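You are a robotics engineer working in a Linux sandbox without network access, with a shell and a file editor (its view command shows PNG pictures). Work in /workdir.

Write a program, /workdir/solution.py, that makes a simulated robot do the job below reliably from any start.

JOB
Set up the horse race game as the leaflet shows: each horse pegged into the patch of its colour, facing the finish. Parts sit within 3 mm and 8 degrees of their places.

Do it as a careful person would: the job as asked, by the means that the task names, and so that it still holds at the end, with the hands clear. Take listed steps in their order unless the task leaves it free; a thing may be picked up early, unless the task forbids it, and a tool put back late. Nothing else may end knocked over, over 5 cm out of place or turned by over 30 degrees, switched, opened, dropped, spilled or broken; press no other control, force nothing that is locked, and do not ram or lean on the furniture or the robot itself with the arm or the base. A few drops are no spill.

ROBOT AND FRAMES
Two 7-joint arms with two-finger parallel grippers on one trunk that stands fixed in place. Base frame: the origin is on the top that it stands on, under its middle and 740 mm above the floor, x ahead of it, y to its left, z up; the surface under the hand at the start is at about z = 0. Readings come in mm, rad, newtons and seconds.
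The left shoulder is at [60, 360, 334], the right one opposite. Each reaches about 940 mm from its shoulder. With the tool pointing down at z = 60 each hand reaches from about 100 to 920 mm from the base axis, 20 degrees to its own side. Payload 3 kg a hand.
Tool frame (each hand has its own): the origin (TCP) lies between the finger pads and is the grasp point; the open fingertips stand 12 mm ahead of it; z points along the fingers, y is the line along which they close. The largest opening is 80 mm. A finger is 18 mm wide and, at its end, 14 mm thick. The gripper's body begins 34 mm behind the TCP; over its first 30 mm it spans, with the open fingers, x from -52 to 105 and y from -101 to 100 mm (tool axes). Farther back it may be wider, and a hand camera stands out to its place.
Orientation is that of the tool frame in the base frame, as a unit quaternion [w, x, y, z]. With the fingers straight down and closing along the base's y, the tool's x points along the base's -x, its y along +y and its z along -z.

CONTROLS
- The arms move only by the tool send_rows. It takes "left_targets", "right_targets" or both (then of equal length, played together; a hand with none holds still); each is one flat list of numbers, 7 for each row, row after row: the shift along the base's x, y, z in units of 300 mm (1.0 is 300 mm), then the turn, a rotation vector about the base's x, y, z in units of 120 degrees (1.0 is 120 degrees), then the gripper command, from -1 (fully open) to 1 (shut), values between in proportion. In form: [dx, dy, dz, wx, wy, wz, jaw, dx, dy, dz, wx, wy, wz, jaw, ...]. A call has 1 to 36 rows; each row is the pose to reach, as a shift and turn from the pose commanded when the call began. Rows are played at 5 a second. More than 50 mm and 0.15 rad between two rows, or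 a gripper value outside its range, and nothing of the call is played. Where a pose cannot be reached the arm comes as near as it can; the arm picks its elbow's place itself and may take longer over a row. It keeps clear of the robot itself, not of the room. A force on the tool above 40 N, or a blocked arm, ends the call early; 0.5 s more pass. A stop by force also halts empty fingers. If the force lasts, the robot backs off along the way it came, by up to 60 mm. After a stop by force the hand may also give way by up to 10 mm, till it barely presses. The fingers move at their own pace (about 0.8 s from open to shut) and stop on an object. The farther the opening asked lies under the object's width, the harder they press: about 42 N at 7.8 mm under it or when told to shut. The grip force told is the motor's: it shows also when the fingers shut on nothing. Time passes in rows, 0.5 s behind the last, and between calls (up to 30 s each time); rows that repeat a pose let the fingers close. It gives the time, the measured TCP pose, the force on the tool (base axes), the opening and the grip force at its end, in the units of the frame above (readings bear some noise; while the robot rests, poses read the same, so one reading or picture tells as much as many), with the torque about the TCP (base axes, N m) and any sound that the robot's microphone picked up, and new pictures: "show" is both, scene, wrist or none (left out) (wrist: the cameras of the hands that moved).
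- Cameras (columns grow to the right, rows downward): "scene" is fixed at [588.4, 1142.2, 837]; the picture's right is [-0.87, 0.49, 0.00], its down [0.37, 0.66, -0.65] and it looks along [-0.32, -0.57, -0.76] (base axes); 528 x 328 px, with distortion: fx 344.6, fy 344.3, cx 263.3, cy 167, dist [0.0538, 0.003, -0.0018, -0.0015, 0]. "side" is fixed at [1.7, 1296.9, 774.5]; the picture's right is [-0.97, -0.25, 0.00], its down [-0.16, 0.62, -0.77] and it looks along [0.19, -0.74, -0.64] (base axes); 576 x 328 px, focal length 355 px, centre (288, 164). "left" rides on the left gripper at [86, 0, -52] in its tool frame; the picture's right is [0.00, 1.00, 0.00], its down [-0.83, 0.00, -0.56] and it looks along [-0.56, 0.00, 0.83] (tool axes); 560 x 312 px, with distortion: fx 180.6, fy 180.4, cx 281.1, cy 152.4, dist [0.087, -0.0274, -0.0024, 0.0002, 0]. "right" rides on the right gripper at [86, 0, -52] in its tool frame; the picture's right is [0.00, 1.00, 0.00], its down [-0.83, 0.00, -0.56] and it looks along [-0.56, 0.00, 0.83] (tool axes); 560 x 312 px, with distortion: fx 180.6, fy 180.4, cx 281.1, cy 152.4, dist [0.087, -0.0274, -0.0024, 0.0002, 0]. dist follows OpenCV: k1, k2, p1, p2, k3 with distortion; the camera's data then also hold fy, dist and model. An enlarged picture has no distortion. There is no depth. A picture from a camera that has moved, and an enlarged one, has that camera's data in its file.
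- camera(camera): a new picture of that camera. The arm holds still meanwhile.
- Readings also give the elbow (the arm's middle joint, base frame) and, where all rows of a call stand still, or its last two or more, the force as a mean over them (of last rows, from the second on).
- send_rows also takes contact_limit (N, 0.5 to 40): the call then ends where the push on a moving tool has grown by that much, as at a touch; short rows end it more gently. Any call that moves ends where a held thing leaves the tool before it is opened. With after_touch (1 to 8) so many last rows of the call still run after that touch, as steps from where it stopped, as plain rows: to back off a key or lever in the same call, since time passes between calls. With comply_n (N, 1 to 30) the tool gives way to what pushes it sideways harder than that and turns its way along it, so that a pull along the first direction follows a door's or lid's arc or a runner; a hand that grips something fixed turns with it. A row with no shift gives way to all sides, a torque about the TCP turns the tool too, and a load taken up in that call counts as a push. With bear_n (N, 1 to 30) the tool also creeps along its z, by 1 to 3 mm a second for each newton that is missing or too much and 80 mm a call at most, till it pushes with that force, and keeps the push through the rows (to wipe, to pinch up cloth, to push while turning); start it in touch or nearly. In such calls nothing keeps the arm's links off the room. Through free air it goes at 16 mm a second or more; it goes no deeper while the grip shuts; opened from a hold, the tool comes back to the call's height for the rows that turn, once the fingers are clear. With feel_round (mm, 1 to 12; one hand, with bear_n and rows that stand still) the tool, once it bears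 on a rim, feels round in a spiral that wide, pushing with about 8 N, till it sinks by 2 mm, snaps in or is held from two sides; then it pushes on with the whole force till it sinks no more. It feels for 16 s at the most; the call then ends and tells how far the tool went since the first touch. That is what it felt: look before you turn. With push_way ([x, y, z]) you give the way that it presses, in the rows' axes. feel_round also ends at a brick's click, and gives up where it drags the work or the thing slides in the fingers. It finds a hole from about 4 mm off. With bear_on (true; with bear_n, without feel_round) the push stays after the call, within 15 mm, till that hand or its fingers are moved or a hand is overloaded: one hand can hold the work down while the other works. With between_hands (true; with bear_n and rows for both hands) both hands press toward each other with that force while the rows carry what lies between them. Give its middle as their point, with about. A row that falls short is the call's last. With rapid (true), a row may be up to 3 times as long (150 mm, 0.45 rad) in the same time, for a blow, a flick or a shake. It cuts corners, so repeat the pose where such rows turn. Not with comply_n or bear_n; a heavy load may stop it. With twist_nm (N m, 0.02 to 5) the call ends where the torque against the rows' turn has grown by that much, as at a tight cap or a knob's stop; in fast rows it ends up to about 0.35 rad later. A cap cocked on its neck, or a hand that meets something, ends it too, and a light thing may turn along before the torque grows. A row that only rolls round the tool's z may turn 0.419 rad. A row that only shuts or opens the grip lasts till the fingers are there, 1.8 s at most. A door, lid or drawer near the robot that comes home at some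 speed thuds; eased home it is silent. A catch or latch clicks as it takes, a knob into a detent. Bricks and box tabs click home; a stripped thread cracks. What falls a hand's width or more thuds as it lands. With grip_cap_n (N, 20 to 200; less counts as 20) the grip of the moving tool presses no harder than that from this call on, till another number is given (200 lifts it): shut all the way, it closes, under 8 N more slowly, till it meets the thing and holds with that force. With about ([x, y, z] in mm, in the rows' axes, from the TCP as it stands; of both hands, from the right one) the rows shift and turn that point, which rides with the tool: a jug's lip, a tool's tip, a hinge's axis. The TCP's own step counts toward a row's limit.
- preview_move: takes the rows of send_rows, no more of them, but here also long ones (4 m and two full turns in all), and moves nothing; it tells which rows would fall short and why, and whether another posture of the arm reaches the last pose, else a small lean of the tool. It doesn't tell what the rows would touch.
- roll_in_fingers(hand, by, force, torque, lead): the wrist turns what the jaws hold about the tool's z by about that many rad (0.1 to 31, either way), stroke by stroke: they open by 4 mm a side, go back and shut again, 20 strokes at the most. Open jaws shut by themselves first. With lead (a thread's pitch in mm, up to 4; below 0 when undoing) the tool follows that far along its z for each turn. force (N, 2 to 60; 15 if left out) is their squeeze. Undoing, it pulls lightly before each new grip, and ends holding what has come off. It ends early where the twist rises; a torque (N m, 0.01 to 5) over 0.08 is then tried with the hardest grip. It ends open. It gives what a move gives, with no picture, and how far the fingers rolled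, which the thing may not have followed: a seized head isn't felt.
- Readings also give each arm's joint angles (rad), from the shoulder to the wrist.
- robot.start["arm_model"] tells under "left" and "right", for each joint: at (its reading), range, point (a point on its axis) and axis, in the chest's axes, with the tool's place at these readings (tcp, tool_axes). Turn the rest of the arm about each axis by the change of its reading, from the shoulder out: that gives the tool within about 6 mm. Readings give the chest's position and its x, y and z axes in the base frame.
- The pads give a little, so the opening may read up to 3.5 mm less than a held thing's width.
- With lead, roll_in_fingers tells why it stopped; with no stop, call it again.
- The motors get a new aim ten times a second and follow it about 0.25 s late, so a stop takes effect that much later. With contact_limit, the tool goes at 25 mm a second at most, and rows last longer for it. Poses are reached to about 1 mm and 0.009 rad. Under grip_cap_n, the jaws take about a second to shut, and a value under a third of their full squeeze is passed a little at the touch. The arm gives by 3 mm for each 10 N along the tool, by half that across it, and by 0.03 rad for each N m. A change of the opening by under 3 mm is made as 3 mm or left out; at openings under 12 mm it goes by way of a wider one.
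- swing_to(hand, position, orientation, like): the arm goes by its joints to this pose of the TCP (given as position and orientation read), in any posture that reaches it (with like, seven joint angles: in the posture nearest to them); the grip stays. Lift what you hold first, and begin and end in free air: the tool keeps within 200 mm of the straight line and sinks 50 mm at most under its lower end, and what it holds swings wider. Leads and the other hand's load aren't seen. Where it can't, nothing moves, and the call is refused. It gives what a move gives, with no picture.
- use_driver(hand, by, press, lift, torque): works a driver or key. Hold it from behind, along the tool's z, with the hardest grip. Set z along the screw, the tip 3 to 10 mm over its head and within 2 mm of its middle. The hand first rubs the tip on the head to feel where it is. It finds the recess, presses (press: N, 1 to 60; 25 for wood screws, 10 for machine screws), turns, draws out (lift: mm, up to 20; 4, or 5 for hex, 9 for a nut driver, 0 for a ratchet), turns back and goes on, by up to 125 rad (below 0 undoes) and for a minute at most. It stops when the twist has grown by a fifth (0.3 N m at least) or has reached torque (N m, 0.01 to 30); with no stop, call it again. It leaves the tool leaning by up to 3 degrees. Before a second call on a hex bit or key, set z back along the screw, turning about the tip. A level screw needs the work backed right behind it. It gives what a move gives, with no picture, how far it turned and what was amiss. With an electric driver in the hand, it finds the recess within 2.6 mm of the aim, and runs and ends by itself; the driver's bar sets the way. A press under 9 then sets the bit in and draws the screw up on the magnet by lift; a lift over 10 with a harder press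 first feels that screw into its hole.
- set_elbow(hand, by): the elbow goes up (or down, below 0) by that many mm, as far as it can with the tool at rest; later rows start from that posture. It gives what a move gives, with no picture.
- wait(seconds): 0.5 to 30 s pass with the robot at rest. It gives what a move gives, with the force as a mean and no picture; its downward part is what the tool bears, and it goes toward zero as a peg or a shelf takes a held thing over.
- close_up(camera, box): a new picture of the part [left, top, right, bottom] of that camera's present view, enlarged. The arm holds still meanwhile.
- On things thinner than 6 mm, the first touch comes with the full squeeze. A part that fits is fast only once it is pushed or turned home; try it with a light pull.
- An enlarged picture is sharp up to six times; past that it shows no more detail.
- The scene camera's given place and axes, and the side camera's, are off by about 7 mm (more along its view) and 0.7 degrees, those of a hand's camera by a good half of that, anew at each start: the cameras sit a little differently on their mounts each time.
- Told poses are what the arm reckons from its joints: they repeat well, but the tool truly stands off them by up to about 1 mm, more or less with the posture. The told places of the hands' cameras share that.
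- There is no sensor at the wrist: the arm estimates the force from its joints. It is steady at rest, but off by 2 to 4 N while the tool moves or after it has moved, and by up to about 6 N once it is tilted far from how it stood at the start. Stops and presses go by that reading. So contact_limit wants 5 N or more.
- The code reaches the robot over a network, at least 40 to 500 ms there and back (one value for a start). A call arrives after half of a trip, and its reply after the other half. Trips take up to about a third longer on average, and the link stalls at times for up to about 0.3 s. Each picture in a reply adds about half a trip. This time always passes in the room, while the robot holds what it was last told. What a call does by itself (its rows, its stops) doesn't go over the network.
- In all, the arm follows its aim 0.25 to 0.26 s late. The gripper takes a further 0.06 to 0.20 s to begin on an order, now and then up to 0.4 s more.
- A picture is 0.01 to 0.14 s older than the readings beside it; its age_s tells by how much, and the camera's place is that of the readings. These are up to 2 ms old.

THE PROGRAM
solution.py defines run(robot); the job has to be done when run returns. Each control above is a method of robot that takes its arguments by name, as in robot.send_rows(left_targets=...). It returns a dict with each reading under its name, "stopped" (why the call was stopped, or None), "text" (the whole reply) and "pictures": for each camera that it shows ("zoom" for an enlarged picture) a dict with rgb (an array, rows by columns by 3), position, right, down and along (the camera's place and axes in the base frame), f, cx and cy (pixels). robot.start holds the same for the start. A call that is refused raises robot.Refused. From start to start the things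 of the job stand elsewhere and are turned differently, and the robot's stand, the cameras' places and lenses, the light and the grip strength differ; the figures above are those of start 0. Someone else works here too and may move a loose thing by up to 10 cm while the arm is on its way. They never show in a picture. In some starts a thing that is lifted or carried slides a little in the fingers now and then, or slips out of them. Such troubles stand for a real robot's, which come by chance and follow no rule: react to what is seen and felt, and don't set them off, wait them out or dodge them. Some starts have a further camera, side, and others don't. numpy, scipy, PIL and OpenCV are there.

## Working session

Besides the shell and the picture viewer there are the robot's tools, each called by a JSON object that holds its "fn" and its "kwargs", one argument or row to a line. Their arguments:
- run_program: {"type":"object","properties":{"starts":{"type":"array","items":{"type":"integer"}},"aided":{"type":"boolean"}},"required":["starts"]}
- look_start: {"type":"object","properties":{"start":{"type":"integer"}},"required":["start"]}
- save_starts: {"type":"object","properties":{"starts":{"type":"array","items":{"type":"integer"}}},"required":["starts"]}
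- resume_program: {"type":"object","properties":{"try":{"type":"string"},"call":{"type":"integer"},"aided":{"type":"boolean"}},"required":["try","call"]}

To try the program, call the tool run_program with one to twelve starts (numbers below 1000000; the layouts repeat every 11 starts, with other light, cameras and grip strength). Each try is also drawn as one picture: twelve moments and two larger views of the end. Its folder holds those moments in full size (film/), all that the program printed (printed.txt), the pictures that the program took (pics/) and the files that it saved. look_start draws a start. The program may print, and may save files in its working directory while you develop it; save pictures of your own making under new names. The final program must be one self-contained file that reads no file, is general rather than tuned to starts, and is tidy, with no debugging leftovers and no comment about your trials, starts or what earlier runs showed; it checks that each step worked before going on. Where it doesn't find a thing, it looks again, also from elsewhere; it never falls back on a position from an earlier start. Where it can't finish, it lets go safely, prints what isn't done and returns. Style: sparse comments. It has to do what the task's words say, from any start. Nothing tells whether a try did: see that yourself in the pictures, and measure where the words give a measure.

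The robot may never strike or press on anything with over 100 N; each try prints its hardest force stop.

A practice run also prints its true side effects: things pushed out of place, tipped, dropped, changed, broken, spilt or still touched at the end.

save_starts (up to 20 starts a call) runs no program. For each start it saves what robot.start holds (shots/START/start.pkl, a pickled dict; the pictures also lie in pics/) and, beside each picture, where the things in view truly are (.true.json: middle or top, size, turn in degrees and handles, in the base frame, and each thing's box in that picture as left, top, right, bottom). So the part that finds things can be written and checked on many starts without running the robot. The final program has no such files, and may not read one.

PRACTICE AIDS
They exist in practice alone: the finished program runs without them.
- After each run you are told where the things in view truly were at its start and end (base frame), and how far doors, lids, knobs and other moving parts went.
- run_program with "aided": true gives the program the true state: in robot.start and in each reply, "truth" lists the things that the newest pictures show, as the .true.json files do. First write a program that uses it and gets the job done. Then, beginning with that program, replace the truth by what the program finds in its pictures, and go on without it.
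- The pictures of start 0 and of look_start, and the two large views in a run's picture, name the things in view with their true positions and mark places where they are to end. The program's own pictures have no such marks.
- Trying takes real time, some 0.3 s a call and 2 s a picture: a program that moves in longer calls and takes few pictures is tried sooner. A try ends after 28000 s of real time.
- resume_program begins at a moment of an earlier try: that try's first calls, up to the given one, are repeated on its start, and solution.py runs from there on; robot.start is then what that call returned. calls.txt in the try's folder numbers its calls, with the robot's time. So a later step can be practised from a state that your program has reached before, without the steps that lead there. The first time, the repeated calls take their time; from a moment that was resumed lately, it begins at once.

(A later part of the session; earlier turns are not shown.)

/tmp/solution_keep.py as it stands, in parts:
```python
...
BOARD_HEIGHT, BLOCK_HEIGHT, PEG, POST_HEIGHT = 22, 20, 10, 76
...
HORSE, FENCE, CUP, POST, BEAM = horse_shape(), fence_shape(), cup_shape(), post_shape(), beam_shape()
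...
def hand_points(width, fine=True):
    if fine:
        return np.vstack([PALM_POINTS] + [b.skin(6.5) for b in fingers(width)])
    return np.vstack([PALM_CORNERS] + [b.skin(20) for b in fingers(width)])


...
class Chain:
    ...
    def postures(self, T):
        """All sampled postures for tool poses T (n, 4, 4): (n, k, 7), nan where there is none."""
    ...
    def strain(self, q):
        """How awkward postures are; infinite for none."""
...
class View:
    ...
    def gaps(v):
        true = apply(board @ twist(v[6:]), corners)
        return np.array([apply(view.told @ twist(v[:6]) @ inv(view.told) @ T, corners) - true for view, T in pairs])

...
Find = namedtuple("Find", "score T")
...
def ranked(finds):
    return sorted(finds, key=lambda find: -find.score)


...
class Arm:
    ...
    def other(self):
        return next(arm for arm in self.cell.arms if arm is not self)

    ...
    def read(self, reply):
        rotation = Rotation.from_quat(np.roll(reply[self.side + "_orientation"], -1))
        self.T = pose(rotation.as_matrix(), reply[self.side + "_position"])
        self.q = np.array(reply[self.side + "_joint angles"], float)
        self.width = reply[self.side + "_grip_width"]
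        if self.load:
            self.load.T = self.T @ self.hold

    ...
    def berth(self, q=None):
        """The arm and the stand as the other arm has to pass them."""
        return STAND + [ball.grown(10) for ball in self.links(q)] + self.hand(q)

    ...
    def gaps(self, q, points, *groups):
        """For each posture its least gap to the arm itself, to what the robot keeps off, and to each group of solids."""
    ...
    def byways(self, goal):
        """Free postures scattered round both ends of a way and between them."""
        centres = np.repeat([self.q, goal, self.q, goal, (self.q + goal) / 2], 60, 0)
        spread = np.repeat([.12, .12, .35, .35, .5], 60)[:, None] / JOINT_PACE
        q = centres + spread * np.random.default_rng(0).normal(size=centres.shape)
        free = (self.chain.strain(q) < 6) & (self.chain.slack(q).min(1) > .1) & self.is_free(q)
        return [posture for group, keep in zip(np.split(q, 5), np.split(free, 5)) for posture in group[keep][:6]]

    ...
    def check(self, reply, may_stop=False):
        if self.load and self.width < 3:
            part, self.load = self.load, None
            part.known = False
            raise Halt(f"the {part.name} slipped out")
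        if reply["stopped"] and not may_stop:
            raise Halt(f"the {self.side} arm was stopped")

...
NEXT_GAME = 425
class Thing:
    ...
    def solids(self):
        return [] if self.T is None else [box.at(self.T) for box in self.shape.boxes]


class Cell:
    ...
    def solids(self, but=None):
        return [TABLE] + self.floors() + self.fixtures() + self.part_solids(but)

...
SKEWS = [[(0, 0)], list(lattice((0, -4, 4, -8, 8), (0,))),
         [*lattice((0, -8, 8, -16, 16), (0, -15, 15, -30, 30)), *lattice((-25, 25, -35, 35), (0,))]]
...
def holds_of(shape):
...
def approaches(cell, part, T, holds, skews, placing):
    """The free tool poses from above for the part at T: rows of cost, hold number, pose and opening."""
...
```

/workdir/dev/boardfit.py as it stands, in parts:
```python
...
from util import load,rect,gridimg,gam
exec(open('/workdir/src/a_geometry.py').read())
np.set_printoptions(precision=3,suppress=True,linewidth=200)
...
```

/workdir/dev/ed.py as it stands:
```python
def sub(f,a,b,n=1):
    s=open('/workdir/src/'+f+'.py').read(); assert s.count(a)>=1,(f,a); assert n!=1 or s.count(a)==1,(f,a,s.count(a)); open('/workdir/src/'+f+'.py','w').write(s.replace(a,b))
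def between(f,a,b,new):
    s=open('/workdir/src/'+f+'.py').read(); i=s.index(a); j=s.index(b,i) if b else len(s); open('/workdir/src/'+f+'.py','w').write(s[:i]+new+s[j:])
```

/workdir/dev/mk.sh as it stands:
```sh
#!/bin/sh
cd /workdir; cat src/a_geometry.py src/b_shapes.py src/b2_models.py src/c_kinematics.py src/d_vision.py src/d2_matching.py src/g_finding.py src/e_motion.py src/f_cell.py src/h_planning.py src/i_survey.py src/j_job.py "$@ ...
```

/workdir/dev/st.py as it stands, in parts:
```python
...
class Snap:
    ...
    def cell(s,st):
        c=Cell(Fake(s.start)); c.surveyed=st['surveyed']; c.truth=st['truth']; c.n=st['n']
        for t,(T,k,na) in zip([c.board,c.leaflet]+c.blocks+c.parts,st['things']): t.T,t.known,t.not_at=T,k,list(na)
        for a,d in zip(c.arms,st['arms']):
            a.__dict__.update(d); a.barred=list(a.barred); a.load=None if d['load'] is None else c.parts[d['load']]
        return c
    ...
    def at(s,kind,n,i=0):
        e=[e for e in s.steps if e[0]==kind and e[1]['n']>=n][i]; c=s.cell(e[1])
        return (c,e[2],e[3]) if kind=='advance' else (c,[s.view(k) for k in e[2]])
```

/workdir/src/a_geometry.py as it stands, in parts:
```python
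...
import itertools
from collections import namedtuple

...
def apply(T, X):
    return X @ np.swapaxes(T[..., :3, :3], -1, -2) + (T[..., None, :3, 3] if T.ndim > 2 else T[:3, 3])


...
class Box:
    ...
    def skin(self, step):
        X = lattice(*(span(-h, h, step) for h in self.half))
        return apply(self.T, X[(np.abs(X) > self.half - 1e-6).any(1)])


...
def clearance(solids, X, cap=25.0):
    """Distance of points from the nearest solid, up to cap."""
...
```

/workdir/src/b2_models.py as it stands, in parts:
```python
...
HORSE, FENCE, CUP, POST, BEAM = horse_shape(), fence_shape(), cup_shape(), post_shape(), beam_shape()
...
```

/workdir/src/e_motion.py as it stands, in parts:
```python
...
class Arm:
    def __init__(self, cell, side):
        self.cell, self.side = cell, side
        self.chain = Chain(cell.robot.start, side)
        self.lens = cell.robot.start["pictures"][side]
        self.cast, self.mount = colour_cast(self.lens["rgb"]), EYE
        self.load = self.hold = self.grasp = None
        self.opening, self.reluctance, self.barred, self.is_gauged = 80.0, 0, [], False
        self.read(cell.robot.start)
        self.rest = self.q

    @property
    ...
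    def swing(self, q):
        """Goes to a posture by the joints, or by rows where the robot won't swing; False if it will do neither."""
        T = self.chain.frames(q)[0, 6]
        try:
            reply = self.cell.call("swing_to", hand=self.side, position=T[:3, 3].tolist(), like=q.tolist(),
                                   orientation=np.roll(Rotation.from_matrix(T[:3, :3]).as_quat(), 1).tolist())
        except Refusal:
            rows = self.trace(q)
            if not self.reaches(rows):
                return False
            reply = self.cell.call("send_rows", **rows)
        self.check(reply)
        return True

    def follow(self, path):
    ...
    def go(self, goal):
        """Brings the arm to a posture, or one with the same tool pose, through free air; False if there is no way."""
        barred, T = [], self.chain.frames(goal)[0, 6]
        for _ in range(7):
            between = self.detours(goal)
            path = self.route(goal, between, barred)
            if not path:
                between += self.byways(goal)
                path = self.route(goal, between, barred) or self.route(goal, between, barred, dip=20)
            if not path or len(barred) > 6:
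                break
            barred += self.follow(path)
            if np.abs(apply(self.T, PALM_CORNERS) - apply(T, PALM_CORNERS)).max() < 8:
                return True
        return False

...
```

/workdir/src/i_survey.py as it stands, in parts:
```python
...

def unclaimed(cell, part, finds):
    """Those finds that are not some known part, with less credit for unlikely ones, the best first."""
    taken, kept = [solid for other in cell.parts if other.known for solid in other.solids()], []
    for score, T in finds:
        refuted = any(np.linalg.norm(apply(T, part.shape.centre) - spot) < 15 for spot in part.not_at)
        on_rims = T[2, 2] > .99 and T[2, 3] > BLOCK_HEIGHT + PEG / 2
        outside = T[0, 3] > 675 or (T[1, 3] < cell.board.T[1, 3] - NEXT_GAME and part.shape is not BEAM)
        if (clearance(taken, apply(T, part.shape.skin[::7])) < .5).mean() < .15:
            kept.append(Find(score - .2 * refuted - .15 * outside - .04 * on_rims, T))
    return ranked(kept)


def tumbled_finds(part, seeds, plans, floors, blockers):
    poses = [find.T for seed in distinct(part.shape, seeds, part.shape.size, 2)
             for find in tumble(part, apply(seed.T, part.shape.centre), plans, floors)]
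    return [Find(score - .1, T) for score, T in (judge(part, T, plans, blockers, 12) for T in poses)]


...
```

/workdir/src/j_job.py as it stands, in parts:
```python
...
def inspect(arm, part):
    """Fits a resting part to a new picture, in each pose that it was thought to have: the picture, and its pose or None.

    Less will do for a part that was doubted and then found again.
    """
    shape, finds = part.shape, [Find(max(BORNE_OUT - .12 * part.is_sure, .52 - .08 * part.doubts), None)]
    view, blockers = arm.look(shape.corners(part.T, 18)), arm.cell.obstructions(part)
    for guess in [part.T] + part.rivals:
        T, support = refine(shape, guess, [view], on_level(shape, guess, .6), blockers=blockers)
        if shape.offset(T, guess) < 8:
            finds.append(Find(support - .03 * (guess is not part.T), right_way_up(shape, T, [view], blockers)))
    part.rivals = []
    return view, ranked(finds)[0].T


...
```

```bash
cd /workdir; head -20 src/a_geometry.py; cat > /tmp/e.py <<'E'
exec(open('/workdir/dev/ed.py').read())
sub('e_motion','''        self.read(cell.robot.start)
        self.rest = self.q
''','''        self.read(cell.robot.start)
        self.rest, self.trail = self.q, deque(maxlen=12)
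''')
sub('e_motion','''        self.check(reply)
        return True
''','''        self.trail.append(self.q)
        self.check(reply)
        return True
''')
sub('e_motion','between += self.byways(goal)','between += [*self.byways(goal), *self.trail]')
sub('a_geometry','from collections import namedtuple','from collections import deque, namedtuple')
between('i_survey','def unclaimed(','def tumbled_finds','''def is_taken(cell, part, T):
    """Whether another known part is where this one would be at T."""
    taken = [solid for other in cell.parts if other.known and other is not part for solid in other.solids()]
    return (clearance(taken, apply(T, part.shape.skin[::7])) < .5).mean() >= .15


def unclaimed(cell, part, finds):
    """Those finds that are not some known part, with less credit for unlikely ones, the best first."""
    kept = []
    for score, T in finds:
        refuted = any(np.linalg.norm(apply(T, part.shape.centre) - spot) < 15 for spot in part.not_at)
        on_rims = T[2, 2] > .99 and T[2, 3] > BLOCK_HEIGHT + PEG / 2
        outside = T[0, 3] > 675 or (T[1, 3] < cell.board.T[1, 3] - NEXT_GAME and part.shape is not BEAM)
        if not is_taken(cell, part, T):
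            kept.append(Find(score - .2 * refuted - .15 * outside - .04 * on_rims, T))
    return ranked(kept)


''')
sub('j_job','    for guess in [part.T] + part.rivals:','    for guess in [part.T] + [rival for rival in part.rivals if not is_taken(arm.cell, part, rival)]:')
E
python3 /tmp/e.py; grep -n "trail" src/*.py; awk '$1>=380' runs/048_start1439/log.txt | grep -v "^ *[0-9]* *[0-9.]* *[0-9]* *\(fit\|search\|tumbled\|seat\)" | cut -c1-190 | head -70
```

```text
"""Sets up the horse race game: horses, fences, cup, posts and beam, in the leaflet's order."""
import functools
import heapq
import itertools
from collections import namedtuple

import cv2
import numpy as np
from scipy.optimize import least_squares
from scipy.spatial.transform import Rotation

# ---------------------------------------------------------------- geometry (mm, 4x4 poses)

EYE = np.eye(4)


def unit(v):
    v = np.asarray(v, float)
    return v / np.maximum(np.linalg.norm(v, axis=-1, keepdims=True), 1e-9)

src/e_motion.py:34:        self.rest, self.trail = self.q, deque(maxlen=12)
src/e_motion.py:182:        self.trail.append(self.q)
src/e_motion.py:204:                between += [*self.byways(goal), *self.trail]
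 381  699.4  170 HUNT cup
 390  714.0  172 tour [array([330. , 410.3, 367.3])]
 397  724.9  173 tour [array([521.1, 192.9, 346.6]), array([202. , -51.5, 367.7])]
 397  724.9  174 stock; missing [] True
 397  724.9  174  found cup [ 46.3 232.3  11.7] tilt 87 0 
 397  724.9  182  plan cup [ 46.3 232.3  11.7] NO WAY
 397  724.9  182 MAKE ROOM cup [ 46.3 232.3  11.7]
 397  724.9  183   hindrance []
 397  724.9  253 SHOVE cup [ 46.3 232.3  11.7] right tilt 45 [ 29.8 230.8  39.7] [132.7 -18.5   0. ]
 404  770.3  255    rows r 5 [ 30.1 231.1  40. ] F [-1.   1.9  0. ] w 0.0  the force on the tool changed by as much as was a
 406  778.0  255   shoved to [179.1 213.4  11.7] 
 406  778.0  255 HUNT cup
 411  782.0  256 tour [array([393.4, -48.3, 347.2])]
 416  786.7  256 tour [array([522.1, 176.5, 346.4])]
 416  786.7  274 stock; missing [] True
 416  786.7  274  found cup [ 39.3 230.3  11.7] tilt 87 2 
 416  786.7  282  plan cup [ 39.3 230.3  11.7] NO WAY
 416  786.7  282 MAKE ROOM cup [ 39.3 230.3  11.7]
 416  786.7  283   hindrance []
 416  786.7  353 SHOVE cup [ 39.3 230.3  11.7] left tilt 45 [ 56.2 226.9  39.7] [132.7 -18.5   0. ]
 421  830.3  354   REFUSED swing_to left [ 56.2 226.9  99.7] it found no way there; nothing moved
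 425  836.8  354   shoved to [ 54.2 229.2  10.6] 
 425  836.8  362  plan cup [ 54.2 229.2  10.6] NO WAY
 425  836.8  362 MAKE ROOM cup [ 54.2 229.2  10.6]
 425  836.8  363   hindrance []
 425  836.8  425 SHOVE cup [ 54.2 229.2  10.6] right tilt 45 [-28.1 224.7  27.8] [101.  -14.1   0. ]
 431  879.8  435 HALT in make_room the right arm has no way there
 431  879.8  442  plan cup [ 54.2 229.2  10.6] NO WAY
 431  879.8  442 MAKE ROOM cup [ 54.2 229.2  10.6]
 431  879.8  443   hindrance []
 431  879.8  506 SHOVE cup [ 54.2 229.2  10.6] left tilt 45 [-10.8 198.9  17.8] [86.5 18.5  0. ]
 434  916.1  508   REFUSED swing_to left [-10.8 198.9 122.8] it found no way there; nothing moved
 437  920.0  508   REFUSED swing_to left [-10.8 198.9  77.8] it found no way there; nothing moved
 446  933.8  508   shoved to [140.  247.7  10.6] 
 446  933.8  508 HUNT cup
 452  939.5  509 tour [array([428.6,  47.8, 357. ])]
 455  943.9  509 tour [array([399.6, 316.7, 357.3])]
 455  943.9  525 stock; missing [] True
 455  943.9  525  found cup [ 95.  260.6  11.7] tilt 87 0 
 455  943.9  533  plan cup [ 95.  260.6  11.7] NO WAY
 455  943.9  533 MAKE ROOM cup [ 95.  260.6  11.7]
 455  943.9  534   hindrance []
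 455  943.9  646 SHOVE cup [ 95.  260.6  11.7] left tilt 60 [ 55.2 215.2  26.8] [67.8 38.5  0. ]
 464  992.1  646   shoved to [162.7 298.4  11.7] 
 464  992.1  646 HUNT cup
 467  995.8  646 tour [array([327.9, 485.5, 380. ])]
 470  999.2  647 tour [array([428.6, 198.7, 357.4])]
 470  999.2  647 stock; missing [] True
 470  999.2  647  found cup [116.2 285.9  11.7] tilt 87 0 
 470  999.2  655  plan cup [116.2 285.9  11.7] NO WAY
 470  999.2  655 MAKE ROOM cup [116.2 285.9  11.7]
 470  999.2  656   hindrance []
 470  999.2  753 SHOVE cup [116.2 285.9  11.7] left tilt 60 [ 97.7 233.8  26.8] [17.5 20.6  0. ]
 480 1048.0  753   shoved to [134.3 306.2  11.7] 
 480 1048.0  753 HUNT cup
 486 1053.6  753 tour [array([429. , 106.5, 357.2])]
 489 1057.0  754 tour [array([399.6, 376.5, 357.4])]
 489 1057.0  770 stock; missing [] True
 489 1057.0  770  found cup [118.6 290.5  11.7] tilt 87 0 
 489 1057.0  777  plan cup [118.6 290.5  11.7] NO WAY
 489 1057.0  777 MAKE ROOM cup [118.6 290.5  11.7]
 489 1057.0  779   hindrance []
 489 1057.0  875 SHOVE cup [118.6 290.5  11.7] right tilt 60 [ 92.4 219.8  26.8] [16.9 23.7  0. ]
 504 1118.6  879   shoved to [135.1 313.4  11.7] 
 504 1118.6  879 HUNT cup
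 509 1121.6  879 tour [array([331.4,  25.2, 347.2])]
 514 1127.3  880 tour [array([386.6, 270.8, 368.1])]
 514 1127.3  896 stock; missing [] True
 514 1127.3  896  found cup [115.4 290.1  11.7] tilt 87 0 
 514 1127.3  903  plan cup [115.4 290.1  11.7] NO WAY
```

```bash
cd /workdir; sed -n '/^CUP/,/^POST/p' src/b2_models.py; cat > /tmp/l.py <<'E'
exec(open('/workdir/dev/st.py').read())
S=Snap('048_start1439')
c,name,slot=S.at('advance',397)
cup=[p for p in c.parts if p.shape is CUP][0]
print(c.n,cup.T,cup.centre)
holds=holds_of(CUP)
found=approaches(c,cup,cup.T,holds,SKEWS[0],False)
print(len(holds),len(found))
for cost,i,T,op in found:
    row=f'{cost:.1f} {T[:3,3]} z{T[:3,2]*10} x{T[:3,0]*10} {op}'
    for a in c.arms:
        q=a.chain.postures(T[None])[0]; st=a.chain.strain(q); ok=np.isfinite(st)
        if not ok.any(): row+=f' | {a.side[0]} none'; continue
        g=a.gaps(q[ok],hand_points(20,fine=False),c.solids(cup),a.other.berth(a.other.rest))
        g[:,2]=99
        b=g.min(1).argmax(); row+=f' | {a.side[0]} {ok.sum()} {g[b]} st{st[ok][b]:.1f}'
    print(row)
E
python3 /tmp/l.py
```

```text
397 [[ -0.    0.1  -1.   61.2]
 [ -1.   -0.    0.  231.8]
 [  0.    1.    0.1  10.9]
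 [  0.    0.    0.    1. ]] [ 46.3 232.3  11.7]
115 37
1.0 [ 27.3 232.9  16.6] z[ 4.5 -0.1 -8.9] x[-8.9  0.3 -4.5] 39.6 | l 6 [ -6.6 -59.6  99.  -45.5] st4.1 | r 17 [174.5 -59.6  99.  -45.5] st0.7
0.5 [ 25.4 233.   20.2] z[ 4.5 -0.1 -8.9] x[-8.9  0.3 -4.5] 39.6 | l 7 [ -8.1 -58.7  99.  -46.1] st4.3 | r 17 [175.2 -58.7  99.  -46.1] st0.7
0.5 [ 28.4 232.9  17. ] z[ 2.1 -0.1 -9.8] x[-9.8  0.3 -2.1] 39.6 | l 7 [  4.5 -68.3  99.  -45.8] st7.7 | r 17 [174.9 -68.3  99.  -45.8] st0.5
0.1 [ 27.5 232.9  20.9] z[ 2.1 -0.1 -9.8] x[-9.8  0.3 -2.1] 39.6 | l 7 [  1.8 -68.9  99.  -45.8] st5.9 | r 17 [175.  -68.9  99.  -45.8] st5.8
0.2 [ 29.5 232.8  17.1] z[ -0.5   0.  -10. ] x[-10.    0.3   0.5] 39.6 | l 3 [  4.3 -71.5  99.  -45.4] st4.0 | r 15 [174.7 -71.5  99.  -45.4] st5.6
0.0 [ 29.7 232.8  21.1] z[ -0.5   0.  -10. ] x[-10.    0.3   0.5] 39.6 | l 2 [  2.  -73.5  99.  -45.4] st9.1 | r 15 [168.7 -73.5  99.  -50.3] st4.1
0.6 [ 30.7 232.8  16.9] z[-3.1  0.1 -9.5] x[-9.5  0.3  3.1] 39.6 | l 7 [  2.  -70.9  99.  -46.8] st9.3 | r 22 [169.2 -70.9  99.  -46.8] st5.7
0.2 [ 31.9 232.8  20.7] z[-3.1  0.1 -9.5] x[-9.5  0.3  3.1] 39.6 | l 7 [ -1.4 -72.1  99.  -45.1] st3.1 | r 22 [169.2 -72.1  99.  -45.1] st5.7
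1.2 [ 31.7 232.8  16.4] z[-5.4  0.2 -8.4] x[-8.4  0.3  5.4] 39.6 | l 5 [ 13.8 -71.3  99.  -46.9] st3.7 | r 23 [170.3 -71.3  99.  -46.9] st3.1
0.7 [ 33.9 232.7  19.7] z[-5.4  0.2 -8.4] x[-8.4  0.3  5.4] 39.6 | l 5 [ 11.9 -73.1  99.  -45.6] st3.8 | r 23 [169.6 -73.1  99.  -45.6] st3.2
1.4 [ 35.6 232.6  18.3] z[-7.4  0.2 -6.7] x[-6.7  0.2  7.4] 39.6 | l 4 [ 46.8 -73.4  99.  -46.8] st2.8 | r 22 [170.7 -73.4  99.  -46.8] st0.6
0.9 [ 33.9 232.7  19.7] z[-5.4  0.2 -8.4] x[ 8.4 -0.3 -5.4] 39.6 | l 5 [ 38.3 -72.8  99.  -45.9] st2.3 | r 23 [158.9 -72.8  99.  -45.9] st4.7
0.6 [ 30.7 232.8  16.9] z[-3.1  0.1 -9.5] x[ 9.5 -0.3 -3.1] 39.6 | l 5 [ 20.9 -70.9  99.  -46.7] st6.7 | r 22 [154.7 -70.9  99.  -46.7] st0.3
0.2 [ 31.9 232.8  20.7] z[-3.1  0.1 -9.5] x[ 9.5 -0.3 -3.1] 39.6 | l 5 [ 20.7 -72.3  99.  -45. ] st3.8 | r 22 [154.2 -72.3  99.  -45. ] st4.8
0.2 [ 29.5 232.8  17.1] z[ -0.5   0.  -10. ] x[10.  -0.3 -0.5] 39.6 | l 2 [  4.3 -71.4  99.  -45. ] st9.1 | r 19 [155.4 -71.4  99.  -45. ] st4.6
0.0 [ 29.7 232.8  21.1] z[ -0.5   0.  -10. ] x[10.  -0.3 -0.5] 39.6 | l 2 [  2.  -73.5  99.  -44.8] st9.1 | r 19 [153.9 -73.5  99.  -44.8] st0.2
0.5 [ 28.4 232.9  17. ] z[ 2.1 -0.1 -9.8] x[ 9.8 -0.3  2.1] 39.6 | l 7 [ 32.5 -68.9  99.  -45.7] st7.3 | r 21 [145.1 -68.9  99.  -45.7] st0.8
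0.1 [ 27.5 232.9  20.9] z[ 2.1 -0.1 -9.8] x[ 9.8 -0.3  2.1] 39.6 | l 7 [ 30.9 -69.5  99.  -45.8] st7.1 | r 21 [155.7 -69.5  99.  -45.8] st5.8
1.0 [ 27.3 232.9  16.6] z[ 4.5 -0.1 -8.9] x[ 8.9 -0.3  4.5] 39.6 | l 6 [ -6.6 -60.4  99.  -45.4] st4.1 | r 21 [153.3 -60.4  99.  -45.4] st0.6
0.5 [ 25.4 233.   20.2] z[ 4.5 -0.1 -8.9] x[ 8.9 -0.3  4.5] 39.6 | l 7 [ 51.8 -59.5  99.  -46.1] st2.6 | r 21 [147.8 -59.5  99.  -46.1] st0.3
1.1 [ 23.6 233.   18.9] z[ 6.7 -0.2 -7.4] x[ 7.4 -0.2  6.7] 39.6 | l 1 [ 76.6 -55.1  99.  -47.1] st6.8 | r 22 [137.9 -55.1  99.  -47.1] st0.8
0.7 [ 55.4 232.   18.6] z[ 4.5 -0.1 -8.9] x[-8.9  0.3 -4.5] 36.0 | l 3 [ 12.2 -74.8  99.  -40. ] st8.7 | r 20 [174.9 -74.8  99.  -45.3] st3.0
0.7 [ 58.3 231.9  15.4] z[ 2.1 -0.1 -9.8] x[-9.8  0.3 -2.1] 36.0 | l 7 [  1.9 -72.2  99.  -44.5] st8.0 | r 19 [174.8 -72.2  99.  -44.5] st0.3
0.2 [ 57.5 231.9  19.4] z[ 2.1 -0.1 -9.8] x[-9.8  0.3 -2.1] 36.0 | l 7 [ -1.4 -74.   99.  -42.3] st5.3 | r 19 [174.8 -74.   99.  -42.3] st0.3
0.4 [ 59.5 231.9  15.5] z[ -0.5   0.  -10. ] x[-10.    0.3   0.5] 36.0 | l 3 [  6.2 -70.7  99.  -44.2] st3.9 | r 15 [171.8 -70.7  99.  -44.2] st0.2
0.0 [ 59.7 231.9  19.5] z[ -0.5   0.  -10. ] x[-10.    0.3   0.5] 36.0 | l 3 [  2.9 -72.7  99.  -42. ] st4.0 | r 15 [171.  -72.7  99.  -42. ] st0.2
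0.4 [ 61.9 231.8  19.1] z[-3.1  0.1 -9.5] x[-9.5  0.3  3.1] 36.0 | l 7 [  1.6 -74.9  99.  -39.8] st2.6 | r 22 [169.  -74.9  99.  -39.8] st0.2
0.9 [ 63.9 231.7  18.2] z[-5.4  0.2 -8.4] x[-8.4  0.3  5.4] 36.0 | l 4 [ 28.9 -71.6  99.  -38.1] st2.2 | r 22 [171.3 -71.6  99.  -38.1] st0.4
1.6 [ 65.6 231.7  16.7] z[-7.4  0.2 -6.7] x[-6.7  0.2  7.4] 36.0 | l 8 [ -6.2 -62.   99.  -33.9] st6.8 | r 20 [168.4 -62.   99.  -33.9] st3.5
1.1 [ 63.9 231.7  18.2] z[-5.4  0.2 -8.4] x[ 8.4 -0.3 -5.4] 36.0 | l 6 [  7.4 -71.1  99.  -38.1] st1.9 | r 22 [149.3 -71.1  99.  -38.1] st1.0
0.4 [ 61.9 231.8  19.1] z[-3.1  0.1 -9.5] x[ 9.5 -0.3 -3.1] 36.0 | l 7 [ 30.7 -74.8  99.  -40. ] st3.4 | r 22 [153.7 -74.8  99.  -40. ] st4.3
0.4 [ 59.5 231.9  15.5] z[ -0.5   0.  -10. ] x[10.  -0.3 -0.5] 36.0 | l 2 [  7.3 -70.5  99.  -44.1] st9.4 | r 19 [155.7 -70.5  99.  -44.1] st0.3
0.0 [ 59.7 231.9  19.5] z[ -0.5   0.  -10. ] x[10.  -0.3 -0.5] 36.0 | l 2 [  5.1 -72.5  99.  -41.8] st9.5 | r 19 [154.9 -72.5  99.  -41.8] st0.3
0.7 [ 58.3 231.9  15.4] z[ 2.1 -0.1 -9.8] x[ 9.8 -0.3  2.1] 36.0 | l 7 [ 12.3 -72.3  99.  -44.6] st9.1 | r 22 [156.2 -72.3  99.  -44.6] st5.8
0.2 [ 57.5 231.9  19.4] z[ 2.1 -0.1 -9.8] x[ 9.8 -0.3  2.1] 36.0 | l 7 [ 10.2 -74.1  99.  -42.4] st6.3 | r 22 [155.2 -74.1  99.  -42.4] st5.2
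0.7 [ 55.4 232.   18.6] z[ 4.5 -0.1 -8.9] x[ 8.9 -0.3  4.5] 36.0 | l 3 [ 38.5 -75.   99.  -40.1] st4.8 | r 22 [149.3 -75.   99.  -40.1] st2.7
1.3 [ 53.6 232.1  17.4] z[ 6.7 -0.2 -7.4] x[ 7.4 -0.2  6.7] 36.0 | l 4 [ 62.2 -70.2  99.  -46.1] st5.3 | r 23 [138.6 -70.2  99.  -46.1] st0.8
```

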